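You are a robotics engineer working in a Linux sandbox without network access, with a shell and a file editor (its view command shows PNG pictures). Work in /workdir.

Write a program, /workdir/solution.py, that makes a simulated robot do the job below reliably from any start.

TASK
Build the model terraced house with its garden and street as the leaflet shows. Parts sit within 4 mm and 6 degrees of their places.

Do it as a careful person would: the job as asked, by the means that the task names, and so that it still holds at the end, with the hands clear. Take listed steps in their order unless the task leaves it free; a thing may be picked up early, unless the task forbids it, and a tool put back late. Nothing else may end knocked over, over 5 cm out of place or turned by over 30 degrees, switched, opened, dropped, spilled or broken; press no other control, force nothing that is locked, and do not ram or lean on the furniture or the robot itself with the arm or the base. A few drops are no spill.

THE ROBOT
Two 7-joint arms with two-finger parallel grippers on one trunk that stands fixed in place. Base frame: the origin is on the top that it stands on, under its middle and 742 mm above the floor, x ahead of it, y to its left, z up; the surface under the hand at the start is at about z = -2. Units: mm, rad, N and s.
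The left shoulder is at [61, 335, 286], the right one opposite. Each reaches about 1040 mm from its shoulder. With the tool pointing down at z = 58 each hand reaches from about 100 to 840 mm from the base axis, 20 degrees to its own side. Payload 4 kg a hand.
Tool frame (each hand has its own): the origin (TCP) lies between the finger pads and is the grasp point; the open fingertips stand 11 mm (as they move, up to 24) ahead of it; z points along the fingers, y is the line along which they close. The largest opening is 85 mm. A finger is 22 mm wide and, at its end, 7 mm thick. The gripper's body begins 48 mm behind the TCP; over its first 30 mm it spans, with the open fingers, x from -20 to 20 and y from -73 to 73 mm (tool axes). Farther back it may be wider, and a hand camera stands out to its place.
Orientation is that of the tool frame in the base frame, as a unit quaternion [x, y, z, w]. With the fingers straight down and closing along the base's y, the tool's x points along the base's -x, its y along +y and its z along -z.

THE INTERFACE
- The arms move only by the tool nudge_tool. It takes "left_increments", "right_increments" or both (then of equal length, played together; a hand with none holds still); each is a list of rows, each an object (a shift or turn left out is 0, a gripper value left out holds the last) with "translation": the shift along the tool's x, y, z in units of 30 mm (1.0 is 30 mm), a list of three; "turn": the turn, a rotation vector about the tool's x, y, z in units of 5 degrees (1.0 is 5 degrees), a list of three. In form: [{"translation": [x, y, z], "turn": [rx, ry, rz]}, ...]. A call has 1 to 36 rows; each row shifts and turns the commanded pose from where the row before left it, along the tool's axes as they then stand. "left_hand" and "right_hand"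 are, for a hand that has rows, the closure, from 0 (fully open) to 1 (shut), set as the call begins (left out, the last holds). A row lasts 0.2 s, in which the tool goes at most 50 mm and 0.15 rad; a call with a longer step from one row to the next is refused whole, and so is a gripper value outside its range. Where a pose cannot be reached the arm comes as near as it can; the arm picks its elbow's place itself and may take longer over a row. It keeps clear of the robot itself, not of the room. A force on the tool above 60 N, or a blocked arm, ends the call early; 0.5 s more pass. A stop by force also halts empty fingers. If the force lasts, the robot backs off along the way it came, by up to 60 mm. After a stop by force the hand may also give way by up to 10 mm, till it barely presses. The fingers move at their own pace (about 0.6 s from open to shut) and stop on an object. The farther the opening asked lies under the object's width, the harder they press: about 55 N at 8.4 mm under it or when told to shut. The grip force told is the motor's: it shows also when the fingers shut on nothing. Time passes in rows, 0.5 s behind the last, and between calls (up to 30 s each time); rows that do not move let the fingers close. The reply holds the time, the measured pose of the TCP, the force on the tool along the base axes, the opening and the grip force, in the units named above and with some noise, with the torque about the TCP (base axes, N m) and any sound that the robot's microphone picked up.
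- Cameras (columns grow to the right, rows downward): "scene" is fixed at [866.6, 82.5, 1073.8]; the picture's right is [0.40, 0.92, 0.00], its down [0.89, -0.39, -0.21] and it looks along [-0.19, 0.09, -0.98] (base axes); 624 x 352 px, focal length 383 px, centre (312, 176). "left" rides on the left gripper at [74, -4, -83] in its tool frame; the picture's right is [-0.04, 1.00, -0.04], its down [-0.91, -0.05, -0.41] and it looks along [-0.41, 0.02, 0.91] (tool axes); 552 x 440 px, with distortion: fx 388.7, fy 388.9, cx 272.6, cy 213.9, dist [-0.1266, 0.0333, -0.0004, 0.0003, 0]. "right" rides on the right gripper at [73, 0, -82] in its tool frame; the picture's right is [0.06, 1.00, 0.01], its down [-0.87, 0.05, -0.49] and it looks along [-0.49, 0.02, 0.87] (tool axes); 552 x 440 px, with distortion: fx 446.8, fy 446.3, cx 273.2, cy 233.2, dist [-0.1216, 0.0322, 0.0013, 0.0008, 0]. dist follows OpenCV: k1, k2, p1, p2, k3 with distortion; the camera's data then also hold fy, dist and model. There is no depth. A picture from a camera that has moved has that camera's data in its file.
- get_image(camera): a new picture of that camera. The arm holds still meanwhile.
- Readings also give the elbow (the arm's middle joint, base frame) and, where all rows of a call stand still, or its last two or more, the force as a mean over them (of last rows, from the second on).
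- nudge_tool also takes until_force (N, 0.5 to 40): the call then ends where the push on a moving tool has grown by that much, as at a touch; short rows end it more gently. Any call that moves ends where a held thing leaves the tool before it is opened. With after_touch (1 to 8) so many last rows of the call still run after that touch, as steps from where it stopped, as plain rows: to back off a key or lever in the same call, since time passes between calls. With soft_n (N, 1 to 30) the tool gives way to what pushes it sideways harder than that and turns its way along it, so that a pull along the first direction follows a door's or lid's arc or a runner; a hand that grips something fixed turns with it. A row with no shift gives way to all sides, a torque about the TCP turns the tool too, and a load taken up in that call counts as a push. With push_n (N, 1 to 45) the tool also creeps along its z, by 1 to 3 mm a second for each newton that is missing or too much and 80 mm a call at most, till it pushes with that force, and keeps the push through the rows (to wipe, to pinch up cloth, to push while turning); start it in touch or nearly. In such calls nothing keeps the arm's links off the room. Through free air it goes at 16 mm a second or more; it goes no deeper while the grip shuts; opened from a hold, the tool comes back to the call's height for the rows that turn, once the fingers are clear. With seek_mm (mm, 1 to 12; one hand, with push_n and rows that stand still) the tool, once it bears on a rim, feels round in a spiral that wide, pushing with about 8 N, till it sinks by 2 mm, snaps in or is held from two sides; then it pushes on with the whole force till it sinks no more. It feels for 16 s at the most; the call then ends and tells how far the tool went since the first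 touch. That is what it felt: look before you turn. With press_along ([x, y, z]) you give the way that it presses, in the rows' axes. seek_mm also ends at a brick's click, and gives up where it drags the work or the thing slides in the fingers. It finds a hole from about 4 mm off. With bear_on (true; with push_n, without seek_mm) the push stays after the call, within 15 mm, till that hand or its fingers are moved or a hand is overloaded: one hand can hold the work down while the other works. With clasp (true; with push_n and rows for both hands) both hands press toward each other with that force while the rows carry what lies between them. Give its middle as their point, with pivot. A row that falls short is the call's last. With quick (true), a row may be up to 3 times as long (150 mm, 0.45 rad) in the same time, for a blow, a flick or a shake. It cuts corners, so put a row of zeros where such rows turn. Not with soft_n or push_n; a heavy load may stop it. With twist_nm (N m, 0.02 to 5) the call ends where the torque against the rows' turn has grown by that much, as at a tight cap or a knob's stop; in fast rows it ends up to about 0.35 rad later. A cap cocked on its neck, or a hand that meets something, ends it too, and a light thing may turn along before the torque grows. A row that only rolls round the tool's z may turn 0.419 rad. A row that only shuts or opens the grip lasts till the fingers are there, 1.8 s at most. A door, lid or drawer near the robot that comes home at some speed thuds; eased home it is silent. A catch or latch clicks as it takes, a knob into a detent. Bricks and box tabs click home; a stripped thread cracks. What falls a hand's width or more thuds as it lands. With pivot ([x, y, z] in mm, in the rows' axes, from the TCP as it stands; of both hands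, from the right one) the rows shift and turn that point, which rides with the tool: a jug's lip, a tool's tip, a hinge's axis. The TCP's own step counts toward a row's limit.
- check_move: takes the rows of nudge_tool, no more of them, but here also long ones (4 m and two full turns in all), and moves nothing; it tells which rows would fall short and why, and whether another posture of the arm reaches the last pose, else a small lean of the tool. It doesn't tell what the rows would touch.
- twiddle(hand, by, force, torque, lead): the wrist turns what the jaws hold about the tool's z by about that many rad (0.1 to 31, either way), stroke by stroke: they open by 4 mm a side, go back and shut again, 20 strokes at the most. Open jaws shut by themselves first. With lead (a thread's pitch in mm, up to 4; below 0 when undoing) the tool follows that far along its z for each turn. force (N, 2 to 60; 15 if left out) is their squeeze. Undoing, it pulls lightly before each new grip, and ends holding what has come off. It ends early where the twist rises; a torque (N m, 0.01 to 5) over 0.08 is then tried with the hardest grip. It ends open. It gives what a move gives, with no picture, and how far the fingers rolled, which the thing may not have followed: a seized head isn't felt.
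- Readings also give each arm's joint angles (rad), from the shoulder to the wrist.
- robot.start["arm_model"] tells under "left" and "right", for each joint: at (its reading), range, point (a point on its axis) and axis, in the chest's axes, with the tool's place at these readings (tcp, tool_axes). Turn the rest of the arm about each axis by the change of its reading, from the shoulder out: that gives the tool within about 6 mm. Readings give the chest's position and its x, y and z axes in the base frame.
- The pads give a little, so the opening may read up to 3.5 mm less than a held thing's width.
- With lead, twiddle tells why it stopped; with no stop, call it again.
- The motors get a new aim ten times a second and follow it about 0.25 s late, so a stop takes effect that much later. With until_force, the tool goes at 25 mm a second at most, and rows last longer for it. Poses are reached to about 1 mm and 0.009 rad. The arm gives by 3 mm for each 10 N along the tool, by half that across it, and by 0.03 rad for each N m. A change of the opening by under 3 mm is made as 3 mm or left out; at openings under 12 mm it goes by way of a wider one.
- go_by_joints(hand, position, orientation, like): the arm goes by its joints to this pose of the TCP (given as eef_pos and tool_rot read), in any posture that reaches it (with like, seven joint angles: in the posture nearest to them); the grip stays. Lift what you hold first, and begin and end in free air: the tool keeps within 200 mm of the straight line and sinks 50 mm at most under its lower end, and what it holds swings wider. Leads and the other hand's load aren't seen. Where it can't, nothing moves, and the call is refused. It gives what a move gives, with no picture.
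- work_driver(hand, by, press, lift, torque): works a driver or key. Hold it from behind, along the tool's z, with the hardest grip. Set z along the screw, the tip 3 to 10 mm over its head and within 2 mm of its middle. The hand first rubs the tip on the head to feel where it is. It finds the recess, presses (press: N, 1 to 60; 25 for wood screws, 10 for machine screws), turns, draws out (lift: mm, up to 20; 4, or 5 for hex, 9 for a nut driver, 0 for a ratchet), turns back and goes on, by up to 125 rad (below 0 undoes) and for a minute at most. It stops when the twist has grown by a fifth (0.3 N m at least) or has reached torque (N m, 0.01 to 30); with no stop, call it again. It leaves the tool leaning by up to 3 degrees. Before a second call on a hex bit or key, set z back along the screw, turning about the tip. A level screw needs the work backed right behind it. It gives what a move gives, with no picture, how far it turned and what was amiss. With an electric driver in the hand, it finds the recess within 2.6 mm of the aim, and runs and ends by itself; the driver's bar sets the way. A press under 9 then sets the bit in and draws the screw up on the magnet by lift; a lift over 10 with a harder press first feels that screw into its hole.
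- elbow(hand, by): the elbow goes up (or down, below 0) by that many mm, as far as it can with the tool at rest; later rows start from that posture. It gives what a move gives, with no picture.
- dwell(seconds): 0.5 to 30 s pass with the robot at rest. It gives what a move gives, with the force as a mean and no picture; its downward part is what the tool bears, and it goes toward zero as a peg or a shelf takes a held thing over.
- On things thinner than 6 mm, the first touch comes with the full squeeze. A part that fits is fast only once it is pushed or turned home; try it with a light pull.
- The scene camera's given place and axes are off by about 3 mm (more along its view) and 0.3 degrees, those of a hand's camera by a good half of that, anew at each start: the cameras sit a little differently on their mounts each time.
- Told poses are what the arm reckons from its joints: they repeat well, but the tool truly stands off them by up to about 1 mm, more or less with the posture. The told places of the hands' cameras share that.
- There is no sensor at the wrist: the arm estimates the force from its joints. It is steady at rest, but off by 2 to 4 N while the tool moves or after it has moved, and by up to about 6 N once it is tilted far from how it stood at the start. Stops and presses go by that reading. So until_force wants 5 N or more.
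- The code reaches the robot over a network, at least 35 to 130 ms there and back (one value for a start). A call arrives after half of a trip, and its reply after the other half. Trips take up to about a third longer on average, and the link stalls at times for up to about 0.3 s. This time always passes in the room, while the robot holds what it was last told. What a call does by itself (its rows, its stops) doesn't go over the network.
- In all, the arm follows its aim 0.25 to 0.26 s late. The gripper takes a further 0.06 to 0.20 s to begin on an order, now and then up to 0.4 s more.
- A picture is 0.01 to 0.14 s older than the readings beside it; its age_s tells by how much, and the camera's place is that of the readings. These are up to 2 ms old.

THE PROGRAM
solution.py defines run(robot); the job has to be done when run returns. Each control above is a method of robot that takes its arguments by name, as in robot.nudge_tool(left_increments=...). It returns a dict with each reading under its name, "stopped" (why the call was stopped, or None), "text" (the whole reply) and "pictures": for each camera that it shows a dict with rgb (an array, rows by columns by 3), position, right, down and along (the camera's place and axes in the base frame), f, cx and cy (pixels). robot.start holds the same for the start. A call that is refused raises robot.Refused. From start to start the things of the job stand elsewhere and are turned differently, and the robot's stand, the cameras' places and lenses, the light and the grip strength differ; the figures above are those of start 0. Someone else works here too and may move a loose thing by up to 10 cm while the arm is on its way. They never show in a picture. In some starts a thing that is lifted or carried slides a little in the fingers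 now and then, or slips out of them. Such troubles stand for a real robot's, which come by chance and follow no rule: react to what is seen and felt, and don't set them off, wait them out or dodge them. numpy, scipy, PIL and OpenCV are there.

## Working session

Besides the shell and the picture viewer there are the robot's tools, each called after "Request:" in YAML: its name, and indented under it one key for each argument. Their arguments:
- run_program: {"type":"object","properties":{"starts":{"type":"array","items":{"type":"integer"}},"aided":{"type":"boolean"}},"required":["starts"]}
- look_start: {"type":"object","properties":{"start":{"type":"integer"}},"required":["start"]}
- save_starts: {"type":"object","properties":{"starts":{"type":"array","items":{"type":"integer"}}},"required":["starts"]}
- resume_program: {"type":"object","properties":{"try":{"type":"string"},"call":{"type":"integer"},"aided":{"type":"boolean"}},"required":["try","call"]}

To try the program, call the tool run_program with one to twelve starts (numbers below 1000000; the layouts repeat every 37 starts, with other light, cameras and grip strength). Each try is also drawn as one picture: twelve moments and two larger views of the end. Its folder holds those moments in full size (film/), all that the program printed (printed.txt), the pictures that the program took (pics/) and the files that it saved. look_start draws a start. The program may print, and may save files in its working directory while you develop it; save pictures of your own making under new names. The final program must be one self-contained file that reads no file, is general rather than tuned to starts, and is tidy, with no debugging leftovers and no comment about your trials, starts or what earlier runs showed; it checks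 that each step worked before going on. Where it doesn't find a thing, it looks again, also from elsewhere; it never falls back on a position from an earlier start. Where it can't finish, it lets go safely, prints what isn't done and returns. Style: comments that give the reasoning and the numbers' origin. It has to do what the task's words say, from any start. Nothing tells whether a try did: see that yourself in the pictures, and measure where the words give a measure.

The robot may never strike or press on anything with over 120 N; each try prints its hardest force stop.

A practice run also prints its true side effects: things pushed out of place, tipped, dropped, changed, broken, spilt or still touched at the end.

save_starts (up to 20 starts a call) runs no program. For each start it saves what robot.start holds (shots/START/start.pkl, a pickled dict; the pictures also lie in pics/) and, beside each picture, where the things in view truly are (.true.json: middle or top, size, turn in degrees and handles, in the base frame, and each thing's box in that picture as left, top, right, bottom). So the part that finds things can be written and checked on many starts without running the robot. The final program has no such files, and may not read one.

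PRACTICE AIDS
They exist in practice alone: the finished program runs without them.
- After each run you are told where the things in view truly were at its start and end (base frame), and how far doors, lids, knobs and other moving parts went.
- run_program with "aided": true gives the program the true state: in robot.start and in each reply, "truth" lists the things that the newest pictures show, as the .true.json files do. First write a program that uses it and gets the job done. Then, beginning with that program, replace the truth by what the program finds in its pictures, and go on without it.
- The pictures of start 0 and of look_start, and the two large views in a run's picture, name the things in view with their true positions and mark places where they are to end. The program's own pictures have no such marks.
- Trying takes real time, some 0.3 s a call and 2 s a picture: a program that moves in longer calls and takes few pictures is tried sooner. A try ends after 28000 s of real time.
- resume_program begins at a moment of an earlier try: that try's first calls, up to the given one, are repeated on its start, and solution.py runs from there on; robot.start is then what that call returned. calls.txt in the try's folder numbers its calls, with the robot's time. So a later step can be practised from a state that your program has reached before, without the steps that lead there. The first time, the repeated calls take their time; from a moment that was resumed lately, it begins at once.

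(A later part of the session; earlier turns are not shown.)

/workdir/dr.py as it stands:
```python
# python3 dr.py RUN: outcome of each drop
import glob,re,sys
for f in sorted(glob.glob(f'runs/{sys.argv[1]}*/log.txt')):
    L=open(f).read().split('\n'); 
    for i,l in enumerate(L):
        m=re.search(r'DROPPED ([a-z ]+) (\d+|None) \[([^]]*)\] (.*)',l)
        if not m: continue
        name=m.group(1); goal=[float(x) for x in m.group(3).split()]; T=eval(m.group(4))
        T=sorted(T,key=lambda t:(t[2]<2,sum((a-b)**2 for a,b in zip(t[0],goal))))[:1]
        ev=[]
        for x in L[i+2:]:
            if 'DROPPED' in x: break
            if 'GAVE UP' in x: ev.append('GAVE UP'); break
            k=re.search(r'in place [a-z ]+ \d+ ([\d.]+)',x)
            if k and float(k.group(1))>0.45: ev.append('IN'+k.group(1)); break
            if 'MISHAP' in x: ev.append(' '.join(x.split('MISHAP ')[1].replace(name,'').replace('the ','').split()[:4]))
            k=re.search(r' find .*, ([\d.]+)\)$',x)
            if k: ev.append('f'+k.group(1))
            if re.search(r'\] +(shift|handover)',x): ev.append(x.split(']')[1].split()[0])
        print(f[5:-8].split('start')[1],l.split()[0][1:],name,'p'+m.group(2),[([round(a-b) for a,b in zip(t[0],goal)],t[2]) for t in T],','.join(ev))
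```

```bash
cd /workdir && cat src/01_geom.py src/02_shapes.py
```

```text
"""Builds the model terraced house, with its garden and street, in the leaflet's order."""
import contextlib
import itertools
from collections import Counter
from functools import cached_property, lru_cache
from typing import NamedTuple

import cv2
import numpy as np
from scipy.spatial import ConvexHull, KDTree
from scipy.spatial.transform import Rotation

X, Y, Z = np.eye(3)
DEG = np.pi / 180


# ---------------------------------------------------------------------------------------------
# Poses: 4 x 4 matrices, in mm and rad
# ---------------------------------------------------------------------------------------------

def pose(position=(0, 0, 0), turn=(0, 0, 0)):
    """The pose with this position and this rotation vector."""
    matrix = np.eye(4)
    matrix[:3, :3] = cv2.Rodrigues(np.asarray(turn, float))[0]
    matrix[:3, 3] = position
    return matrix


def poses(positions, turns):
    """Many poses at once."""
    positions, turns = np.broadcast_arrays(positions, turns)
    matrices = np.tile(np.eye(4), (len(turns), 1, 1))
    matrices[:, :3, :3], matrices[:, :3, 3] = Rotation.from_rotvec(np.array(turns, float)).as_matrix(), positions
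    return matrices


def frame(position, x_axis, y_axis, z_axis):
    matrix = np.eye(4)
    matrix[:3] = np.column_stack([x_axis, y_axis, z_axis, position])
    return matrix


def inv(matrix):
    return np.linalg.inv(matrix)


def apply(matrix, points):
    return np.asarray(points) @ matrix[:3, :3].T + matrix[:3, 3]


def rotate(matrix, vectors):
    return np.asarray(vectors) @ matrix[:3, :3].T


def raised(matrix, height):
    return pose((0, 0, height)) @ matrix


def about(matrix, turn):
    """The pose turned where it stands, by a rotation vector in base axes."""
    return pose(matrix[:3, 3], turn) @ pose(-matrix[:3, 3]) @ matrix


def turn_between(start, end):
    """Rotation vector, in base axes, that takes one pose's axes to the other's."""
    return Rotation.from_matrix(end[:3, :3] @ start[:3, :3].T).as_rotvec()


def squared(matrix):
    """The pose with its axes made exactly square and of unit length."""
    return pose(matrix[:3, 3], Rotation.from_matrix(unit(matrix[:3, :3])).as_rotvec())


def near(first, second, mm, degrees):
    return length((first - second)[:3, 3]) < mm and length(turn_between(first, second)) < degrees * DEG


def length(vectors):
    return np.linalg.norm(vectors, axis=-1)


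def unit(vectors):
    return vectors / np.maximum(length(vectors), 1e-9)[..., None]


# ---------------------------------------------------------------------------------------------
# Shapes: every thing is a few convex solids, with printed lines and coloured patches
# ---------------------------------------------------------------------------------------------

# Colours as ranges of log(red / green), log(blue / green) and brightness. They are wide enough for
# the cameras' casts (about 0.1 either way) and for faces in shade (a third as bright as the top).
COLOURS = {
    "wood": ((0.00, 0.32), (-0.55, -0.12), (60, 255)),
    "cream": ((-0.10, 0.14), (-0.28, 0.05), (50, 255)),
    "white": ((-0.12, 0.12), (-0.12, 0.10), (140, 255)),
    "tiles": ((-0.08, 0.15), (-0.12, 0.12), (30, 255)),
    "slate": ((-0.16, 0.08), (-0.01, 0.22), (40, 175)),
    "glass": ((-0.40, 0.08), (-0.08, 0.30), (10, 200)),
    "black": ((-0.10, 0.20), (-0.18, 0.15), (0, 75)),
    "brick": ((0.28, 0.90), (-0.55, 0.05), (25, 170)),
    "bark": ((0.00, 0.60), (-0.55, 0.05), (0, 90)),
    "stock": ((0.06, 0.30), (-0.40, -0.10), (30, 150)),
    "clay": ((0.22, 0.75), (-0.85, -0.12), (45, 220)),
    "red": ((0.55, 2.50), (-1.60, 0.70), (15, 190)),
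    "leaf": ((-1.20, -0.25), (-1.40, -0.30), (20, 150)),
    "lawn": ((-0.38, -0.02), (-0.90, -0.10), (80, 240)),
    "paper": ((-0.12, 0.15), (-0.25, 0.10), (140, 255)),
    "print": ((-0.05, 0.90), (-0.55, 0.10), (20, 220)),
    "felt": ((-0.70, -0.08), (-0.30, 0.02), (20, 130)),
}


def box(xs, ys, zs):
    """Corners of a box; a single number stands for that much to either side of zero."""
    spans = [(-span, span) if np.isscalar(span) else span for span in (xs, ys, zs)]
    return np.array(list(itertools.product(*spans)), float)


def prism(outline, height):
    return np.array([(x, y, z) for x, y in outline for z in (0, height)], float)


def ring(radius, z, x=0.0, y=0.0, sides=20):
    angles = np.arange(sides + 1) * 2 * np.pi / sides
    return np.column_stack([x + radius * np.cos(angles), y + radius * np.sin(angles),
                            np.full(sides + 1, float(z))])


def turned(profile, x=0.0, y=0.0, sides=20):
    """Corners of a solid of revolution, from (radius, height) pairs."""
    return np.vstack([ring(radius, z, x, y, sides)[:-1] for radius, z in profile])


def peg(x, y, foot, top):
    return turned([(2.5, foot), (2.5, top - 2.5), (1.2, top)], x, y)


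class Solid:
    """The convex hull of some corners, as planes (outward normal, offset), edges and triangles."""

    def __init__(self, corners, colour):
        hull = ConvexHull(corners)
        self.colour, self.volume = colour, hull.volume
        self.corners = corners[hull.vertices]
        self.low, self.high = self.corners.min(0), self.corners.max(0)
        self.middle = (self.low + self.high) / 2
        self.radius = length(self.corners - self.middle).max()
        self.planes = np.unique(hull.equations.round(5) + 0.0, axis=0)
        self.triangles, self.normals = corners[hull.simplices], hull.equations[:, :3]
        self.edges = [(*corners[np.delete(hull.simplices[i], k)], self.normals[i], self.normals[j])
                      for i, row in enumerate(hull.neighbors) for k, j in enumerate(row)
                      if i < j and self.normals[i] @ self.normals[j] < 0.9999]

    def outside(self, points):
        """How far points lie outside (at least); negative inside."""
        return (points @ self.planes[:, :3].T + self.planes[:, 3]).max(-1)

    def crossing(self, origins, rays, swell=0.0):
        """Where the lines origin + t * ray enter and leave; they miss where enter > leave."""
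        height = origins @ self.planes[:, :3].T + self.planes[:, 3] - swell
        rate = rays @ self.planes[:, :3].T
        rate = np.where(np.abs(rate) < 1e-9, 1e-9, rate)
        t = -height / rate
        return np.where(rate < 0, t, -np.inf).max(-1), np.where(rate > 0, t, np.inf).min(-1)


class Shape:
    """A thing's model, with sample points on its edges and faces to compare with pictures.

    solids:  (corners, colour); one without a colour takes up room but is not looked for
    lines:   (points, outward normal) of printed lines and the rims of holes
    patches: (corners of a box, colour) for the surface inside that box
    """

    def __init__(self, solids, lines=(), patches=(), scale=1.0, pitch=1.5):
        self.solids = [Solid(corners * scale, colour) for corners, colour in solids]
        self.corners = np.vstack([solid.corners for solid in self.solids])
        self.low, self.high = self.corners.min(0), self.corners.max(0)
        self.middle = (self.low + self.high) / 2
        self.radius = length(self.corners - self.middle).max()
        drawn = [solid for solid in self.solids if solid.colour]
        edges = [edge for solid in drawn for edge in solid.edges]
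        for points, normal in lines:
            points = np.asarray(points, float) * scale
            edges += [(a, b, normal, normal) for a, b in zip(points, points[1:])]
        points, steps, sides = self._along(edges, pitch)
        # Shuffled, so that the first few samples stand for all.
        bare = np.random.default_rng(0).permutation(np.flatnonzero(self.outside(points) > -0.1))
        self.points, self.steps, self.sides = points[bare], steps[bare], sides[bare]
        # Facets that meet at under 29 degrees stand for a smooth surface: only its outline shows.
        bend = (self.sides[:, 0] * self.sides[:, 1]).sum(1)
        self.sharp = (bend < np.cos(29 * DEG)) | (bend > 0.9999)
        self.cage = np.vstack([self.corners, self._along(
            [edge for solid in self.solids for edge in solid.edges], max(pitch, 3))[0]])
        self._paint(drawn, [(corners * scale, colour) for corners, colour in patches])

    @staticmethod
    def _along(edges, pitch):
        """Points along edges, the stretch of edge each stands for, and the two faces' normals."""
        edges = np.array(edges, float)
        counts = np.maximum(1, np.round(length(edges[:, 1] - edges[:, 0]) / pitch)).astype(int)
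        which = np.repeat(np.arange(len(edges)), counts)
        steps = ((edges[:, 1] - edges[:, 0]) / counts[:, None])[which]
        index = np.concatenate([np.arange(count) + 0.5 for count in counts])
        return edges[which, 0] + steps * index[:, None], steps, edges[which, 2:]

    def _paint(self, solids, patches, count=900):
        """Scatters spots over the outer surface and notes each one's normal and colour."""
        triangles = np.vstack([solid.triangles for solid in solids])
        normals = np.vstack([solid.normals for solid in solids])
        number = list(COLOURS).index
        colours = np.array([number(solid.colour) for solid in solids for _ in solid.triangles])
        areas = length(np.cross(triangles[:, 1] - triangles[:, 0], triangles[:, 2] - triangles[:, 0]))
        longest = length(triangles - np.roll(triangles, 1, axis=1)).max(1)
        areas *= np.clip(12 * longest / areas, 1, 3)     # narrow faces tell most about the place
        random = np.random.default_rng(0)
        which = random.choice(len(areas), count, p=areas / areas.sum())
        spots = (triangles[which] * random.dirichlet(np.ones(3), count)[:, :, None]).sum(1)
        normals, colours = normals[which], colours[which]
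        for corners, colour in patches:
            colours[((spots > corners.min(0) - 0.01) & (spots < corners.max(0) + 0.01)).all(1)] = number(colour)
        bare = self.outside(spots + 0.5 * normals) > 0.2
        self.spots, self.spot_normals, self.spot_colours = spots[bare], normals[bare], colours[bare]

    def outside(self, points):
        return np.min([solid.outside(points) for solid in self.solids], axis=0)

    def clearance(self, points, enough):
        """How near the nearest point comes; distances over `enough` are not worked out."""
        points = points[((points > self.low - enough) & (points < self.high + enough)).all(1)]
        for solid in self.solids if len(points) else ():
            margin = max(enough, 0)
            near = points[((points > solid.low - margin) & (points < solid.high + margin)).all(1)]
            if len(near):
                enough = min(enough, solid.outside(near).min())
        return enough

    def blocks(self, eye, points, swell, spare):
        """Which sight lines from eye to points enter the shape over `spare` mm before they end. Their first
        30 mm do not count: that is the camera's own housing."""
        reach, rays = length(points - eye), unit(points - eye)
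        blocked = np.zeros(len(points), bool)
        for solid in self.solids:
            along = np.clip(rays @ (solid.middle - eye), 0, reach)
            near = np.flatnonzero(~blocked & (length(eye + rays * along[:, None] - solid.middle)
                                              < solid.radius + 3))
            if len(near):
                enter, leave = solid.crossing(eye, rays[near], swell)
                blocked[near] = (30 < enter) & (enter < leave) & (enter < reach[near] - spare)
        return blocked


class Thing:
    """A shape at a pose in the base frame."""

    def __init__(self, name, shape, where):
        self.name, self.shape, self.pose = name, shape, where
        self.merit = 0.0                                 # how well it matched the pictures

    @property
    def middle(self):
        return apply(self.pose, self.shape.middle)

    @property
    def corners(self):
        return apply(self.pose, self.shape.corners)

    @property
    def fallen(self):
        return self.pose[2, 2] < 0.9

    def at(self, where):
        return Thing(self.name, self.shape, where)

    def overlaps(self, other):
        """Whether a good share of this thing's core lies in the other or, unless that is the plot, right against it."""
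        core = apply(inv(other.pose) @ self.pose, 0.6 * self.shape.spots[:60] + 0.4 * self.shape.middle)
        return (length(self.middle - other.middle) < self.shape.radius + other.shape.radius
                and (other.shape.outside(core) < 3 * (other.name != "plot")).mean() > 0.15)

    def gap(self, others, enough):
        """The narrowest gap to other things, `enough` at the most; negative where they overlap."""
        middle, corners, inward = self.middle, self.corners, inv(self.pose)
        for other in others:
            if length(other.middle - middle) < self.shape.radius + other.shape.radius + enough:
                enough = other.shape.clearance(apply(inv(other.pose), corners), enough)
                enough = self.shape.clearance(apply(inward @ other.pose, other.shape.cage), enough)
        return enough


# --- The hand, in its tool frame (from the robot's description and its outline in pictures) ---

WIDEST = 85.2
PAD_LENGTH, PAD_HALF_WIDTH = 37.5, 11.0
CAMERA = (77.0, 0.0, -83.0)                             # give or take 7 mm


def fingertip(width):
    """How far the tips stand ahead of the TCP: they swing on 57.5 mm links, from 11 to 24 mm."""
    return np.sqrt(57.5 ** 2 - (width / 2 - 5.7) ** 2) - 33


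@lru_cache(maxsize=None)
def hand_shape(width):
    tip, gap = fingertip(width), width / 2
    linkage = [(14, gap + 1, tip - 39), (14, gap + 14, tip - 38), (14, gap + 29, tip - 45),
               (19.5, gap + 1, tip - 50), (19.5, gap + 14, tip - 50), (14, gap + 33, tip - 52),
               (14, 63 + 0.1 * width, -62 - 0.28 * width), (14, 58 + 0.1 * width, -72 - 0.28 * width),
               (19.5, 7, -85)]
    finger = [(box(PAD_HALF_WIDTH, (gap, gap + 7), (tip - PAD_LENGTH, tip)), "black"),
              (box(8, (gap + 7, gap + 13.5), (tip - 39, tip - 6)), None),
              (np.array([(side * x, y, z) for x, y, z in linkage for side in (-1, 1)]), None)]
    camera = [(x, y, z) for x, z in ((60, -88), (80, -77), (98, -107), (76, -120), (36, -126), (36, -112))
              for y in (-22, 22)]
    body = [np.vstack([box(19, 22, (-47, -47)), box(24, 42, (-82, -100))]),
            turned([(30, -90), (38, -104), (38, -150), (46, -155), (50, -350)], sides=10),
            np.array(camera, float), box((-56, -28), 22, (-126, -78)), box((0, 82), 46, (-195, -145))]
    return Shape([(corners * (1, side, 1), colour) for corners, colour in finger for side in (-1, 1)]
                 + [(corners, None) for corners in body])


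def pads_shape(width):
    """The two pads as they look, which is a little smaller than they are to the touch."""
    pad = box(10.5, (width / 2, width / 2 + 7.1), (-36.6, -0.9)) + fingertip(width) * Z
    rest = [box(8, (width / 2 + 7.1, width / 2 + 13.5), (-50, -7)), box(7, (width / 2 + 1, width / 2 + 13.5), (-50, -36.6))]
    return Shape([(corners * (1, side, 1), colour) for side in (-1, 1) for corners, colour in
                  [(pad, "tiles")] + [(block + fingertip(width) * Z, None) for block in rest]], pitch=0.7)


# --- The kit, as measured in close pictures, for a plot 240 mm wide; it comes in several sizes. ---
# A part's origin is the middle of its underside. The plot's is the middle of its top, with x to
# the right and y to the back as seen from the street.

HOUSE_Y, HALF_FRONT, HALF_SIDE = 40.0, 70.0, 50.0       # the walls' middle lines
POST_TOP, WALL_HEIGHT = 131.0, 65.0
BAY, PATH = (27.0, -25.5), (-34.0, -36.0)
RAILINGS = ((-84.0, -64.0), (20.0, -64.0))
TREE, PILLAR_BOX, LAMP = (102.0, -45.0), (-85.0, -95.0), (62.0, -94.0)
CHIMNEY_X, CHIMNEY_Z, CHIMNEY_PEG = -68.0, 53.0, 88.0   # on the roof
PLUG = 7.0                                              # under the roof; it goes between the walls
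SHORT_PEG, LONG_PEG = 12.0, 56.0
MAT_HEIGHT = 7.5


def holes(places, height):
    return [(ring(3, z, x, y), normal) for x, y in places for z, normal in ((height, Z), (0, -Z))]


def rectangle(xs, ys, z):
    return [(xs[i], ys[j], z) for i, j in ((0, 0), (1, 0), (1, 1), (0, 1), (0, 0))]


def plot_model():
    # A post is four bars that leave two grooves, 5.6 mm wide for walls of 4 mm.
    bars = [box((-8.8, 8.8), (2.8, 8.8), (0, POST_TOP)), box((2.8, 8.8), (-8.8, 2.8), (0, POST_TOP)),
            box(2.8, 2.8, (0, POST_TOP)), box((-8.8, -2.8), (-8.8, -2.8), (0, POST_TOP))]
    posts = [((bar + (HALF_FRONT, HALF_SIDE, 0)) * (i, j, 1) + (0, HOUSE_Y, 0), "cream")
             for bar in bars for i in (-1, 1) for j in (-1, 1)]
    short = [(PATH[0], PATH[1] + side) for side in (-12, 12)] + [TREE, PILLAR_BOX, LAMP]
    short += [(x + side, y) for x, y in RAILINGS for side in (-27, 27)]
    pegs = [(peg(x, y, 0, SHORT_PEG), "wood") for x, y in short]
    pegs += [(peg(BAY[0] + side, BAY[1], 0, LONG_PEG), "wood") for side in (-11, 11)]
    return dict(solids=[(box(120, 110, (-11.5, 0)), "lawn")] + posts + pegs,
                lines=[(rectangle((-70, 70), (-10, 90), 0), Z), ([(-120, -66, 0), (120, -66, 0)], Z)],
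                patches=[(box(120, 110, (-11.5, -0.1)), "wood"), (box(120, (-110, -66), 0), "white"),
                         (box(70, (-10, 90), 0), "wood")], pitch=2.0)


def wall_model(width, face, back=None, panes=()):
    half = width / 2
    patches = [(box(half, (-2, -2), (0, WALL_HEIGHT)), face), (box(half, (2, 2), (0, WALL_HEIGHT)), back or face)]
    patches += [(box(xs, (-2, -2 if back else 2), zs), "glass") for xs, zs in panes]
    return dict(solids=[(box(half, 2, (0, WALL_HEIGHT)), "wood")], patches=patches, pitch=2.0)


def roof_model():
    gable = [(x, y, z) for x in (-84, 84) for y, z in ((-67, PLUG), (67, PLUG), (-67, 11), (67, 11), (0, 51.2))]
    return dict(solids=[(np.array(gable, float), "slate"), (box((-45, 80.5), 3, (47, 62.5)), "clay"),
                        (box((CHIMNEY_X - 12, CHIMNEY_X + 12), 21, (36, CHIMNEY_Z)), "tiles"),
                        (box(66, 40, (0, PLUG)), None), (box(60, 46, (0, PLUG)), None)]
                + [(peg(CHIMNEY_X, side, CHIMNEY_Z, CHIMNEY_PEG), "wood") for side in (-11, 11)],
                patches=[(box((side, side), 67, (0, 52)), "brick") for side in (-84, 84)]
                + [(box(84, 67, (0, 11)), "brick")], pitch=2.0)


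def mat_model(fittings):
    """The mat that the kit is laid out on; its fittings are eight pairs of bars and three pegs."""
    bars = [(box((x - 30, x + 30), (y + side * 2.8, y + side * 8.8), (0, 17)), "wood")
            for x in (-372, -224) for y in (126, 54, -18, -90) for side in (-1, 1)]
    pegs = [(peg(394, y, 0, SHORT_PEG), "wood") for y in (125, 65, 5)]
    return dict(solids=[(box(440.5, 163, (-MAT_HEIGHT, 0)), "wood")] + (bars + pegs if fittings else []),
                lines=[(rectangle((-436, 436), (-158.5, 158.5), 0), Z)],
                patches=[(box(436, 158.5, 0), "felt")], pitch=4.0)


def leaflet_model():
    """An A3 board on a stand, leaning back at 60 degrees; the origin is its lower edge's middle."""
    board = apply(pose(turn=60 * DEG * X), box(210, (0, 297), (-2, 0)))
    return dict(solids=[(board, "paper"), (np.vstack([board + 4 * Y, box(210, (150, 200), 0)]), None)], pitch=6.0)


def bay_outline(half, front_half, front):
    return [(side * x, y) for x, y in ((half, 12), (half, 0), (front_half, front)) for side in (-1, 1)]


MODELS = {
    "leaflet": leaflet_model(),
    "bare mat": mat_model(False),
    "mat": mat_model(True),
    "plot": plot_model(),
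    "roof": roof_model(),
    "long wall": wall_model(132.8, "print"),
    "door wall": wall_model(132.8, "cream", "wood", [((-45, -23), (8, 58)), ((6, 48), (4, 50))]),
    "yard wall": wall_model(132.8, "stock", panes=[((-17, 17), (12, 56))]),
    "window wall": wall_model(132.8, "brick", panes=[((-43, -17), (10, 55)), ((17, 43), (10, 55))]),
    "plain wall": wall_model(92.8, "brick"),
    "bay window": dict(solids=[(prism(bay_outline(24, 15, -12), 46), "cream")],
                       lines=holes([(-11, 0), (11, 0)], 46),
                       patches=[(box(xs, (-12, -2), (15, 38)), "glass") for xs in ((-22, -17), 10, (17, 22))]),
    "bay roof": dict(solids=[(prism(bay_outline(26, 17, -14), 11), "slate")],
                     lines=holes([(-11, 0), (11, 0)], 11)),
    "path": dict(solids=[(box(13, 21, (0, 10)), "cream")], lines=holes([(0, -12), (0, 12)], 10),
                 patches=[(box(13, 21, (10, 10)), "tiles")]),
    "stack": dict(solids=[(box(11, 20, (0, 24)), "brick")], lines=holes([(0, -11), (0, 11)], 24)),
    "railing": dict(solids=[(box(34, 6, (0, 12.7)), "brick"), (box(22.5, 1.2, (12.7, 29)), "black"),
                            (box(22.5, 1.2, (29, 32)), None)], lines=holes([(-27, 0), (27, 0)], 12.7)),
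    # The pieces of a turned part reach into one another where no seam shows.
    "pot": dict(solids=[(turned([(7.6, 0), (7.6, 2), (5.8, 6)]), "clay"), (turned([(6.8, 2), (5.9, 17)]), "clay"),
                        (turned([(7.2, 16), (7.2, 19)]), "clay")], lines=holes([(0, 0)], 19)),
    "pillar box": dict(solids=[(turned([(9, 0), (9, 33.5)]), "red"),
                               (turned([(10.2, 32.5), (10.2, 34.3), (4.3, 38.4), (1, 39.3)]), "red")]),
    "tree": dict(solids=[(turned([(7.2, 0), (7.2, 13)]), "bark"), (turned([(5.6, 12), (5, 23)]), "bark"),
                         (turned([(4, 20), (9, 24), (12.6, 29), (14.7, 40), (12.7, 54), (7.8, 65), (1.5, 70)]), "leaf")]),
    "lamp": dict(solids=[(turned([(7.3, 0), (7.3, 13), (2.3, 21)]), "black"), (turned([(2.9, 19), (2.4, 61)]), "black"),
                         (turned([(4.8, 60), (7.5, 73.5)]), "wood"), (turned([(8.3, 73), (0.7, 81)]), "black")]),
}


ROUND = ("pot", "pillar box", "tree", "lamp")
ONE_WAY = ("plot", "mat", "leaflet", "roof", "door wall", "bay window", "bay roof")


def period(name):
    """The turn about its own z after which a thing is the same again."""
    return 0.0 if name in ROUND else 2 * np.pi if name in ONE_WAY else np.pi


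@lru_cache(maxsize=None)
def model(name, scale):
    return Shape(scale=scale, **MODELS[name])
```

```bash
cd /workdir && cat src/03_vision.py src/04_search.py
```

```text
# ---------------------------------------------------------------------------------------------
# Pictures, and fitting shapes to the edges in them
# ---------------------------------------------------------------------------------------------

SHARP, SOFT, BROAD = 1.0, 2.2, 4.5      # px by which edges are blurred to find them from afar
CLOSING_IN = (BROAD, SOFT, SOFT, SHARP, SHARP)


def likeness_table():
    """How like each of COLOURS (rows) every colour of 6 bits a channel (columns) is."""
    logs = np.log(4 * np.indices((64, 64, 64)).reshape(3, -1).T + 2 + 10)
    traits = np.column_stack([logs[:, 0] - logs[:, 1], logs[:, 2] - logs[:, 1], logs.mean(1)])
    rows = []
    for red, blue, bright in COLOURS.values():
        low, high = np.array([red, blue, np.log(np.add(bright, 10))]).T
        rows.append(np.exp(-0.5 * length((traits - np.clip(traits, low, high)) / (0.06, 0.06, 0.2)) ** 2))
    return np.array(rows, np.float32)


LIKENESS = likeness_table()


class View:
    """One picture, freed of its distortion, with the camera's pose and the hands as they stood."""

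    def __init__(self, picture):
        rgb = np.asarray(picture["rgb"], np.uint8)
        self.pose = self.told = squared(frame(picture["position"], picture["right"], picture["down"], picture["along"]))
        self.arm, self.hands = None, []
        border = 20 if "dist" in picture else 0          # room for the corners, which move outward
        self.f, self.centre = picture["f"], np.array([picture["cx"], picture["cy"]]) - 0.5 + border
        self.size = np.array(rgb.shape[1::-1]) + 2 * border
        lens = np.array([[self.f, 0, picture["cx"] - 0.5],
                         [0, picture.get("fy", self.f), picture["cy"] - 0.5], [0, 0, 1]])
        ideal = np.array([[self.f, 0, self.centre[0]], [0, self.f, self.centre[1]], [0, 0, 1]])
        u, v = cv2.initUndistortRectifyMap(lens, np.asarray(picture.get("dist", np.zeros(5)), float), None,
                                           ideal, tuple(self.size), cv2.CV_32FC1)
        self.rgb = cv2.remap(rgb, u, v, cv2.INTER_CUBIC, borderMode=cv2.BORDER_REPLICATE)
        self.filled = (u > 2) & (v > 2) & (u < rgb.shape[1] - 3) & (v < rgb.shape[0] - 3)
        self.filled[[0, -1]] = self.filled[:, [0, -1]] = False
        self.unexplained, self.blurred = np.ones(self.filled.shape, np.float32), {}

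    @cached_property
    def tones(self):
        """Each pixel's colour, as a column of the LIKENESS table."""
        return (cv2.GaussianBlur(self.rgb, (0, 0), 0.8) // 4 @ np.array([4096, 64, 1], np.int32)).ravel()

    @cached_property
    def clear(self):
        """Which pixels show the room rather than a hand."""
        pixels = np.stack(np.meshgrid(*[np.arange(2, side, 4) for side in self.size]), -1)
        far = apply(self.pose, 2000 * np.dstack([(pixels - self.centre) / self.f, np.ones(pixels.shape[:2])]))
        hidden = np.zeros(pixels.shape[:2], bool)
        for hand in self.hands:
            inward = inv(hand.pose)
            hidden |= hand.shape.blocks(apply(inward, self.eye), apply(inward, far.reshape(-1, 3)),
                                        2.0, 0.0).reshape(hidden.shape)
        return (self.filled & (cv2.resize(hidden.astype(np.uint8), tuple(self.size)) == 0)).ravel()

    def edges(self, blur):
        """The edges near each pixel: their strength times exp(2i * their angle)."""
        if blur not in self.blurred:
            image = cv2.GaussianBlur(16 * np.sqrt(self.rgb.astype(np.float32) + 10), (0, 0), 0.8)
            slope = (cv2.Sobel(image, -1, 0, 1) - 1j * cv2.Sobel(image, -1, 1, 0)) / 8
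            slope = np.sqrt((slope * slope).sum(2))
            crest = cv2.Canny((-100 * slope.imag).astype(np.int16), (100 * slope.real).astype(np.int16),
                              100, 100, L2gradient=True) > 0
            # The grain and the felt's speckle make slopes of up to about 4 levels a pixel.
            field = crest * self.unexplained * slope * slope / (np.abs(slope) ** 2 + 4 ** 2)
            both = cv2.GaussianBlur(np.dstack([field.real, field.imag]), (0, 0), blur) * 2.5 * blur
            self.blurred[blur] = (both / np.maximum(length(both), 1)[..., None]).view(np.complex64).ravel()
        return self.blurred[blur]

    @property
    def eye(self):
        return self.pose[:3, 3]

    def project(self, points):
        """Pixels and depths of points."""
        local = (points - self.eye) @ self.pose[:3, :3]
        depth = local[..., 2]
        return local[..., :2] / np.maximum(depth, 1)[..., None] * self.f + self.centre, depth

    def covers(self, points):
        pixels, depth = self.project(points)
        u, v = np.clip(pixels.round().astype(int), 0, self.size - 1).T
        return (depth > 20) & (pixels > 1).all(-1) & (pixels < self.size - 2).all(-1) & self.filled[v, u]

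    def shows(self, thing, points, others):
        """Which of these points of a thing (base frame) are in the picture and not hidden."""
        shown = self.covers(points)
        shown[shown] = in_sight(self.eye, points[shown], thing, [*others, *self.hands])
        return shown

    def outline(self, thing, others):
        """A thing's visible edge samples: base-frame points and the stretch each stands for. With None
        for the others, all that the thing does not hide itself."""
        shape = thing.shape
        sight = apply(inv(thing.pose), self.eye) - shape.points
        first, second = ((shape.sides * sight[:, None]).sum(2) > 0).T
        drawn = np.where(shape.sharp, first | second, first ^ second)
        points, steps = apply(thing.pose, shape.points[drawn]), rotate(thing.pose, shape.steps[drawn])
        shown = in_sight(self.eye, points, thing, []) if others is None else self.shows(thing, points, others)
        return points[shown], steps[shown]

    def explain(self, thing, others):
        """Wipes out the edges that a thing accounts for, so that no search takes them for something else."""
        if self.covers(apply(thing.pose, thing.shape.points)).any():
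            seen = thing.at(thing.pose)
            fit([seen], [self], [Play([seen], pose(seen.middle), (2, 2, 0), 0)], others, (5, 3))
            points, steps = self.outline(seen, others)
            ends = self.project(np.stack([points - steps / 2, points + steps / 2], 1))[0]
            cv2.polylines(self.unexplained, list(ends.round().astype(np.int32)), False, 0, 4)
            self.blurred.clear()

    def edge_lines(self, points, steps):
        """Edge samples in the picture: pixels, unit normals and lengths."""
        pixels = self.project(points)[0]
        along = self.project(points + steps)[0] - pixels
        return pixels, unit(along[:, ::-1] * (1, -1)), length(along)

    def nearest_edges(self, pixels, normals, reach):
        """Along each normal, the offset (px) and contrast of the likeliest edge within reach."""
        offsets = np.arange(-reach - 1.5, reach + 1.6, 0.5)
        image, profile = self.rgb.astype(np.float32), 0
        for aside in (-2, -1, 0, 1, 2):                  # averaging along the edge quiets the grain
            at = (pixels + aside * normals[:, ::-1] * (1, -1))[:, None] + offsets[:, None] * normals[:, None]
            profile = profile + cv2.remap(image, at.astype(np.float32), None, cv2.INTER_CUBIC,
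                                          borderMode=cv2.BORDER_REPLICATE) / 5
        slope = length(profile[:, 3:] - profile[:, :-3]) / 1.5
        before, here, after = slope[:, :-2], slope[:, 1:-1], slope[:, 2:]
        offsets = (offsets[3:] + offsets[:-3])[1:-1] / 2
        merit = np.sqrt(here) * ((here >= before) & (here > after)) * np.exp(-0.5 * (offsets / reach) ** 2)
        pick = np.arange(len(pixels)), merit.argmax(1)
        before, here, after = before[pick], here[pick], after[pick]
        between = 0.25 * (before - after) / np.minimum(before - 2 * here + after, -1e-6)
        return offsets[pick[1]] + np.clip(between, -0.25, 0.25), here * (merit[pick] > 0)


def in_sight(eye, points, thing, others):
    """Which points of a thing can be seen from the eye, past the thing itself and the others."""
    seen = np.ones(len(points), bool)
    reach, rays = length(points - eye), unit(points - eye)
    for other in [thing] + [other for other in others if other is not thing]:
        along = np.clip(rays @ (other.middle - eye), 0, reach)
        near = seen & (length(eye + rays * along[:, None] - other.middle) < other.shape.radius + 3)
        if near.any():
            into = inv(other.pose)
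            swell, spare = (-0.25, 0.0) if other is thing else (0.0, 1.5) if other.name == "hand" else (1.0, 6.0)
            seen[near] = ~other.shape.blocks(apply(into, eye), apply(into, points[near]), swell, spare)
    return seen


class Play:
    """A doubt shared by the poses of some things or views: they may shift, turn and grow together.

    The spreads (mm, degrees; one number or three) are along and about the axes of `axes`, a pose in
    the base frame or, with `own`, in each member's own frame.
    """

    def __init__(self, members, axes, shift, turn, growth=0.0, own=False):
        self.members, self.axes, self.own = members, axes.copy(), own
        self.spread = np.r_[np.ones(3) * shift, np.ones(3) * turn * DEG, growth]
        self.taken, self.change = np.zeros(7), np.eye(4)    # so far: in spreads, and as a matrix

    def rates(self, member, points, gradients):
        """How edges at these points would move in the picture if they moved with a member."""
        if member not in self.members:
            return np.zeros((len(points), 7))
        axes = member.pose @ self.axes if self.own else self.axes
        arms, gradients = apply(inv(axes), points), gradients @ axes[:3, :3]
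        return np.column_stack([gradients, np.cross(arms, gradients), (arms * gradients).sum(1)]) * self.spread

    def take(self, step):
        self.taken += step
        step = step * self.spread
        change = self.axes @ pose(step[:3], step[3:6]) @ np.diag([*[1 + step[6]] * 3, 1]) @ inv(self.axes)
        self.change = change @ self.change
        for member in self.members:
            member.pose = member.pose @ change if self.own else change @ member.pose


def fit(things, views, plays, others=(), reaches=(5, 4, 3, 2, 2, 1.5, 1.5), focus=None):
    """Moves things and views, within their plays, till the things' edges lie on the pictures'.

    Robust least squares, with the search for edges narrowed round by round. Edges far from
    `focus` count less, so that what is measured there does not hang on distant features.
    """
    for reach in reaches:
        rows, misses, weights = [], [], []
        for view, thing in itertools.product(views, things):
            points, steps = view.outline(thing, [*things, *others])
            if len(points) < 4:
                continue
            pixels, normals, lengths = view.edge_lines(points, steps)
            miss, contrast = view.nearest_edges(pixels, normals, reach)
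            slant = -((pixels - view.centre) * normals).sum(1) / view.f
            gradients = rotate(view.pose, np.column_stack([normals, slant])) * view.f
            gradients /= view.project(points)[1][:, None]
            rows.append(np.hstack([play.rates(thing, points, gradients) - play.rates(view, points, gradients)
                                   for play in plays]))
            misses.append(miss)
            # One reading for each 4 px of edge, good to half a pixel where the contrast is fair.
            weight = np.minimum(lengths / 4, 1) * contrast ** 2 / (contrast ** 2 + 15 ** 2) / 0.5 ** 2
            if focus is not None:
                weight /= 1 + (length(points[:, None] - focus).min(1) / 45) ** 2
            weights.append(weight)
        if not rows:
            return
        rows, misses, weights = np.vstack(rows), np.concatenate(misses), np.concatenate(weights)
        taken, step = np.concatenate([play.taken for play in plays]), np.zeros(rows.shape[1])
        for _ in range(4):
            trust = weights / (1 + ((misses - rows @ step) / (0.4 * reach)) ** 2) ** 2
            step = np.linalg.solve(rows.T @ (rows * trust[:, None]) + np.eye(len(step)),
                                   rows.T @ (trust * misses) - taken)
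        for play, part in zip(plays, step.reshape(-1, 7)):
            play.take(part)



# ---------------------------------------------------------------------------------------------
# Searching: many poses of a shape are compared with the pictures at once
# ---------------------------------------------------------------------------------------------

def tally(shape, trials, view, blur, edges, spots, stress=np.float32(1)):
    """For each trial pose: the sums of edge agreement, edge weight, colour likeness and colour weight
    over those of the given edge samples and spots that face the camera and fall in the picture."""
    local = (inv(view.pose)[:3].astype(np.float32) @ trials.astype(np.float32)).transpose(1, 0, 2)
    eyes = np.column_stack([-np.einsum("inj,in->nj", local[..., :3], local[..., 3]),
                            (local[..., 0] ** 2).sum(0)])
    local = np.ascontiguousarray(local)

    def columns(vectors, last):
        return np.vstack([vectors.T, np.ones(len(vectors)) * last]).astype(np.float32)

    def facing(points, normals):
        return eyes @ columns(normals, -(points * normals).sum(1))

    def project(points):
        x, y, depth = local @ columns(points, 1)
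        near = 1 / np.maximum(depth, 1)
        x, y = x * near, y * near
        u, v = (np.clip(side * np.float32(view.f) + np.float32(middle + 0.5), 0, int(size) - 1).astype(np.int32)
                for side, middle, size in zip((x, y), view.centre, view.size))
        return x, y, near, v * int(view.size[0]) + u

    x, y, near, pixel = project(shape.points[edges])
    first, second = (facing(shape.points[edges], shape.sides[edges, k]) > 0 for k in (0, 1))
    dx, dy, dz = local @ columns(shape.steps[edges], 0)
    dx, dy = dx - x * dz, dy - y * dz
    square, field = dx * dx + dy * dy + 1e-9, view.edges(blur)[pixel]
    weight = np.sqrt(square) * near * (view.clear[pixel] & ((first ^ second) | first & shape.sharp[edges]))
    weight *= np.maximum(view.unexplained.ravel()[pixel], 0.25)    # where another edge lies, little can be told
    # An edge between two faces in view may well be faint, so the outline counts double.
    weight *= stress + stress * (first ^ second)
    agreement = (field.real * (dx * dx - dy * dy) + field.imag * 2 * dx * dy) / square
    _, _, near, pixel = project(shape.spots[spots])
    area = np.maximum(facing(shape.spots[spots], shape.spot_normals[spots]), 0) * near * near * view.clear[pixel]
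    likeness = LIKENESS[shape.spot_colours[spots], view.tones[pixel]]
    return np.array([(agreement * weight).sum(1), weight.sum(1), (likeness * area).sum(1), area.sum(1)])


def merit(shape, sums, edge_count, spot_count):
    """Edge agreement times colour likeness, from 0 to 1; less for a pose that is barely in view."""
    unseen = 0.04 / 300                                  # as if 4% more samples, 300 mm off, disagreed
    edges = sums[0] / (sums[1] + unseen * edge_count * length(shape.steps[:50]).mean())
    return np.maximum(edges, 0.01) * sums[2] / (sums[3] + unseen * spot_count / 2)


class Match:
    """Judges poses near a thing's present one, by those of its samples that nothing hides there."""

    def __init__(self, thing, views, others, count=150):
        self.shape, self.samples = thing.shape, []
        edges = np.arange(min(len(self.shape.points), 12 * count))
        spots = np.arange(min(len(self.shape.spots), 2 * count))
        self.counts = len(edges), len(spots)
        for view in views:
            eye = apply(inv(thing.pose), view.eye)
            # Faces seen nearly edge-on may turn either way within the search.
            slant = (self.shape.sides[edges] * unit(eye - self.shape.points[edges])[:, None]).sum(2)
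            drawn = edges[(slant.max(1) > 0) & (self.shape.sharp[edges] | (slant.min(1) < 0.1))]
            turned_to = spots[(self.shape.spot_normals[spots] * (eye - self.shape.spots[spots])).sum(1) > 0]
            shown = view.shows(thing, apply(thing.pose, np.vstack([self.shape.points[drawn],
                                                                   self.shape.spots[turned_to]])), others)
            if shown.any():
                drawn, turned_to = drawn[shown[:len(drawn)]], turned_to[shown[len(drawn):]]
                self.samples.append((view, drawn, turned_to, self.stress(thing, view, drawn)))

    @staticmethod
    def stress(thing, view, edges):
        """Any long line matches most of a slender outline, so its few crosswise edges count more."""
        _, normals, lengths = view.edge_lines(apply(thing.pose, thing.shape.points[edges]),
                                              rotate(thing.pose, thing.shape.steps[edges]))
        amounts, ways = np.linalg.eigh(normals.T @ (normals * lengths[:, None]))
        stress = 1 + (normals @ ways[:, 0]) ** 2 * np.clip(0.6 * amounts[1] / (amounts[0] + 1e-6) - 1, 0, 8)
        return (stress * lengths.sum() / (stress @ lengths + 1e-6)).astype(np.float32)

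    def __call__(self, trials, blur=SHARP):
        sums = sum((tally(self.shape, trials, view, blur, *samples) for view, *samples in self.samples),
                   np.zeros((4, len(trials))))
        return merit(self.shape, sums, *self.counts)


def likelihood(thing, views, others, blur=SOFT):
    return Match(thing, views, others)(thing.pose[None], blur)[0]


def search(thing, views, others, play, blurs=(SOFT, SOFT, SHARP, SHARP), count=120):
    """Moves a thing to the best of many random poses within three times the play's spreads, closing in round
    by round. Returns that pose's merit."""
    match, random = Match(thing, views, others), np.random.default_rng(0)
    best, spread = np.zeros((1, 7)), 1.0 * (play.spread > 0)
    for blur in blurs:
        taken = best[random.integers(len(best), size=count)] + random.normal(size=(count, 7)) * spread
        taken = np.vstack([best, taken.clip(-3, 3)])
        steps = taken * play.spread
        changes = poses(steps[:, :3], steps[:, 3:6])
        changes[:, :3, :3] *= 1 + steps[:, 6, None, None]
        trials = play.axes @ changes @ (inv(play.axes) @ thing.pose)
        merits = match(trials, blur)
        order = np.argsort(-merits)
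        best, spread = taken[order[:5]], spread * 0.55
    thing.pose, play.taken = trials[order[0]], best[0]
    return merits[order[0]]


def sweep(shape, views, places, attitudes, blur=SOFT, wanted=12, middle_shows=True):
    """The likeliest poses, three at most for one spot, out of every attitude at every place.

    Places whose middle has none of the shape's colours drop out first. The rest are judged by a
    few samples, the best eighth of them by more, and so on.
    """
    colours = np.unique(shape.spot_colours)
    middles = places + (attitudes[:, :3] @ np.r_[shape.middle, 1]).mean(0)
    pixels = [np.clip(view.project(middles)[0].round().astype(int), 0, view.size - 1) @ (1, view.size[0])
              for view in views]
    covered = np.array([view.clear[pixel] for view, pixel in zip(views, pixels)])
    alike = np.array([LIKENESS[colours[:, None], view.tones[pixel]].max(0) for view, pixel in zip(views, pixels)])
    likely = np.flatnonzero(covered.any(0) & ((alike * covered).sum(0) >= 0.3 * middle_shows * covered.sum(0)))
    left = np.arange(len(likely) * len(attitudes), dtype=np.int32)    # each stands for a place and an attitude

    def trials(which):
        matrices = attitudes[which % len(attitudes)]
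        matrices[:, :3, 3] += places[likely[which // len(attitudes)]]
        return matrices

    def merits(which, edges, spots):
        sums, matrices = np.zeros((4, len(which)), np.float32), trials(which)
        for view, seen in zip(views, covered[:, likely[which // len(attitudes)]]):
            if seen.any():
                sums[:, seen] += tally(shape, matrices[seen], view, blur, edges, spots)
        return merit(shape, sums, len(edges), len(spots)).astype(np.float32)

    # Few samples go further when they are such as can be seen from above.
    up = shape.sides @ attitudes[0, 2, :3]
    upper_edges = np.flatnonzero((up.max(1) > -0.1) & (shape.sharp | (up.min(1) < 0.4)))
    upper_spots = np.flatnonzero(shape.spot_normals @ attitudes[0, 2, :3] > -0.1)
    smooth = 1 / (0.12 + shape.sharp[upper_edges].mean())    # of a smooth surface's edges few are outline
    for count in (16, 48, 150):
        if count == 150 or len(left) >= 150000 / count:
            samples = upper_edges[:int(count * smooth)], upper_spots[:count // 2 + 6]
            left.sort()                                  # neighbours share their views
            batches = np.array_split(left, 1 + len(left) * len(samples[0]) // 40000)
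            order = np.argsort(np.concatenate([-merits(batch, *samples) for batch in batches]))
            left = left[order[:max(len(left) // 8, 1500)]]
    found, rest = [], trials(left)
    rivals = np.zeros(len(rest))
    while len(rest) and len(found) < wanted:
        found.append(rest[0])
        offsets = apply(inv(rest[0]), rest[:, :3] @ np.r_[shape.middle, 1]) - shape.middle
        apart = length(offsets) + shape.radius * np.abs(rest - rest[0])[:, :3, :3].max((1, 2))
        rivals += (np.abs(offsets) < shape.high - shape.middle + 6).all(1)
        keep = (apart > 8 + shape.radius / 6) & (rivals < 3)
        rest, rivals = rest[keep], rivals[keep]
    return found


def spun(shape, attitude, span, step):
    """An attitude, set on z = 0 with its middle over the origin, at headings `step` mm apart at its rim."""
    corners = rotate(attitude, shape.corners - shape.middle)
    standing = pose(-corners[:, 2].min() * Z - attitude[:3, 3]) @ attitude @ pose(-shape.middle)
    count = max(1, round(span * length(corners[:, :2]).max() / step))
    return poses(np.zeros(3), np.outer(np.arange(count) * span / count, Z)) @ standing


def toppled(shape, down):
    """The attitude in which a shape comes to rest once it has fallen toward one of its own directions."""
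    planes = Solid(shape.corners, None).planes
    weight = np.average([solid.middle for solid in shape.solids], 0, [solid.volume for solid in shape.solids])
    for _ in range(4):
        down = planes[np.argmin(-(planes @ np.r_[weight, 1]) / np.maximum(planes[:, :3] @ down, 1e-6)), :3]
    return pose(turn=Rotation.align_vectors(-Z, down)[0].as_rotvec())


def lattice(half_x, half_y, step):
    return np.array(list(itertools.product(np.arange(-half_x, half_x, step), np.arange(-half_y, half_y, step), [0.0])))
```

```bash
cd /workdir && python3 dr.py 029 2>&1 | cut -c1-200 | head -90; cat dev/drop.py tmp/t3.py; cat dev/u1.py
```

```text
86 306 bay window p65 [([6, 82, 16], 69)] f0.82,shift,f0.85,shift,has slipped out,f0.91,IN0.95
86 746 roof p150 [([0, -1, 47], 3)] IN0.65
86 847 pot p172 [([-74, 118, -191], 90)] f0.68,f1.02,IN0.68
86 1126 railing p234 [] f0.96,no hand can bring,f0.94,no hand can bring,f0.93,no hand can bring,f0.9,no hand can bring,GAVE UP
86 1406 pillar box p293 [] f1.1,IN1.08
87 192 door wall p41 [([2, -3, 28], 32)] f1.07,fingers did not get,f1.07,IN0.99
87 484 path p101 [([-3, 17, 5], 0)] f1.08,no hand can bring,f1.07,shift,IN1.04
87 714 bay roof p145 [([48, -20, -32], 90)] f1.05,shift,IN1.09
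87 970 plain wall p192 [([-11, 76, -60], 90)] f0.92,no hand can bring,f0.94,no hand can bring,f0.92,no hand can bring,f0.91,no hand can bring,GAVE UP
88 271 path p57 [([2, -22, 13], 90)] f1.28,no hand can bring,f1.26,no hand can bring,f1.26,no hand can bring,f1.25,no hand can bring,GAVE UP
88 552 bay roof p116 [([71, -57, -39], 0)] f1.25,shift,is not where it,f1.18,IN1.16
88 930 stack p195 [([207, 139, -173], 90)] f0.19,f0.21,GAVE UP
88 2117 pot p496 [([-20, -264, -200], 90)] f0.24,f0.25,GAVE UP
88 2217 railing p515 [] f0.95,shift,IN1.07
88 2468 tree p567 [] f1.25,IN1.26
88 2615 lamp p597 [] f1.39,shift,fingers did not get,f1.36,IN1.54
89 111 plain wall p23 [([-124, 47, -12], 92)] f0.93,IN0.98
89 377 yard wall p76 [([5, -27, 65], 90)] f0.42,f0.48,GAVE UP
90 261 path p55 [([-1, -22, 14], 90)] f1.08,shift,shift,IN0.97
90 504 bay roof p93 [([49, 35, -38], 180)] f1.08,shift,IN0.98
90 820 stack p159 [([1338, 62, -915], 90)] f0.18,f0.24,GAVE UP
90 1947 pot p440 [([6, -186, -195], 90)] f0.21,f0.98,does not go in,f1.3,does not go in,f1.29,does not go in,f1.31,does not go in,GAVE UP
90 2895 railing p668 [] f0.96,IN0.72
90 3044 tree p698 [] f1.2,shift,IN1.12
90 3216 lamp p730 [] f1.48,IN1.69
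91 193 door wall p41 [([-58, 10, 34], 96)] f0.67,f0.69,shift,is not where it,f0.71,handover,fingers did not get,f0.72,handover,is not where it,f0.75,handover,is not where it,GAVE UP
92 335 bay window p69 [([144, -5, 1], 90)] f0.3,f1.01,shift,shift,IN0.9
92 692 roof p140 [([1, -17, 49], 1)] f0.92,IN1.09
92 847 pot p174 [([-155, -152, -203], 90)] f0.15,f0.69,f0.15,f0.35,IN0.98
92 1129 railing p235 [([-7, 3, 16], 42)] f0.87,no hand can bring,f0.87,no hand can bring,f0.88,no hand can bring,f0.87,shift,f1.02,shift,shift,is not where it,GAVE UP
92 1488 pillar box p305 [] f1.1,IN1.08
93 310 bay window p67 [([35, -9, 15], 90)] f0.97,shift,shift,f1.04,IN1.04
93 686 roof p147 [([-5, -2, 49], 3)] f0.85,IN1.07
93 833 pot p177 [([-137, 113, -203], 90)] f0.32,f0.87,IN1.09
93 1064 railing p222 [] IN0.51
93 1171 pillar box p240 [] f0.98,IN1.14
94 329 bay window p73 [([38, -9, 13], 90)] f1.0,shift,shift,IN1.02
94 743 stack p157 [([142, -222, -175], 90)] f0.14,f0.18,GAVE UP
94 1929 pot p454 [([130, 31, -190], 90)] f0.61,f0.97,shift,does not go in,f1.3,does not go in,f1.3,does not go in,f1.29,does not go in,GAVE UP
94 2930 railing p698 [] f0.53,f0.54,GAVE UP
94 3026 tree p717 [] f1.29,IN1.27
95 188 door wall p39 [([-67, -12, 3], 90)] f1.21,handover,IN1.02
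95 367 path p71 [([11, 29, 6], 180)] f1.22,shift,IN1.16
95 541 bay roof p103 [([113, -5, -49], 180)] f1.2,shift,IN1.18
95 714 plain wall p135 [([7, 14, -22], 90)] f0.72,no hand can bring,f0.86,no hand can bring,f0.81,no hand can bring,f0.88,handover,is not where it,GAVE UP

# dev: let some parts fall just above their places, to practise the recovery
_seat=Builder.seat; _done=set(); _K=[0,0]
_TN={'plain wall':'plain brick','door wall':'door','yard wall':'yard','window wall':'two window','roof':'slate','pot':'chimney pot','pillar box':'box'}
def _seat2(self,arm,place,stance,nudges):
    k=_K[0]
    if k in _done or k not in DROP(self): return _seat(self,arm,place,stance,nudges)
    _done.add(k); rnd=np.random.default_rng(int(abs(arm.pose[0,3])*10)); src=unit((arm.pose-stance.tool)[:3,3]*(1,1,0))
    for _ in range(20):
        up=rnd.uniform(0,22); T=pose(src*rnd.uniform(0,up*0.8)+rnd.normal(size=3)*(7,7,0))@raised(stance.tool,self.depth(place)+self.HOVER+up)
        if self.travel(arm,about(T,rnd.normal(size=3)*(4,4,8)*DEG)): break
    arm.unload(); self.set_width(arm,arm.width+8); self.robot.dwell(seconds=1.5)
    self.clear_away(); v=self.look_down(arm,self.goal(place)[:3,3],250)
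    log('DROPPED',place.name,v and v.n,self.goal(place)[:3,3],[(t['centre'],t['yaw'],t['tilt']) for t in _S['truth'] or [] if _TN.get(place.name,place.name) in t['name']])
    raise Mishap('dropped on purpose')
Builder.seat=_seat2
_step=Builder.step; _rec=Builder.recover
def _rec2(self,place):
    _K[1]+=1
    if _K[1]>4: raise Unfinished('dev limit')
    _rec(self,place)
    if self.missing: raise Unfinished('not found')
def _step2(self,place,strayed=None):
    _K[:]=LEAFLET.index(place),0
    try: _step(self,place,strayed)
    except Unfinished as e:
        log('GAVE UP',place.name,e); print('gave up',place.name)
        if _K[0] in (0,1,2,3,7,8,9,10,11): raise
        self.missing=[]; self.empty_hands()
Builder.step=_step2; Builder.recover=_rec2
Table.find_anywhere=lambda self:None
_fp=Table.find_parts
def _fp2(self,views,places):
    dump(self,'find',views=[v.n for v in views],places=places,lost=[(t.name,t.pose) for t in self.lost]); _fp(self,views,places)
Table.find_parts=_fp2
def DROP(g):
    k=int(g.scale*1e4)%6
    if k>3: del LEAFLET[12:]
    return [(4,6,12,14,15,17,19),(5,11,13,16,18),(4,6,13,15,18,19),(5,12,14,16,17),(2,4,6,8,9,11),(0,3,5,7,10,11)][k]
import lib,re
from lib import *
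for run in sys.argv[1:]:
    r=Run(run); g=r.g; L=open(r.dir+'/log.txt').read(); out=[]
    for m in re.finditer(r'watch .*\n.*measure (\d+)',L):
        i=int(m.group(1)); s=pickle.load(open(f'{r.dir}/snap_{i:03d}.pkl','rb'))
        if s['things'][s['drawn'][0]][0] not in ('pot','path','bay window','door wall','yard wall'): continue
        V=[]
        for n,p in s['views']: v=r.view(n); v.pose=p; V.append(v)
        for t,(_,q) in zip(g.things,s['things']): t.pose=q
        part=g.things[s['drawn'][0]]; o=[]; lib.log=lambda *a:o.extend(a[1:])
        u=g.upside_down(part,V); out.append(part.name[:3]+' '+' '.join(map(str,o))+' FLIP'*int(u))
    print(run[1:3],run[-2:],'; '.join(out[:9]))
```

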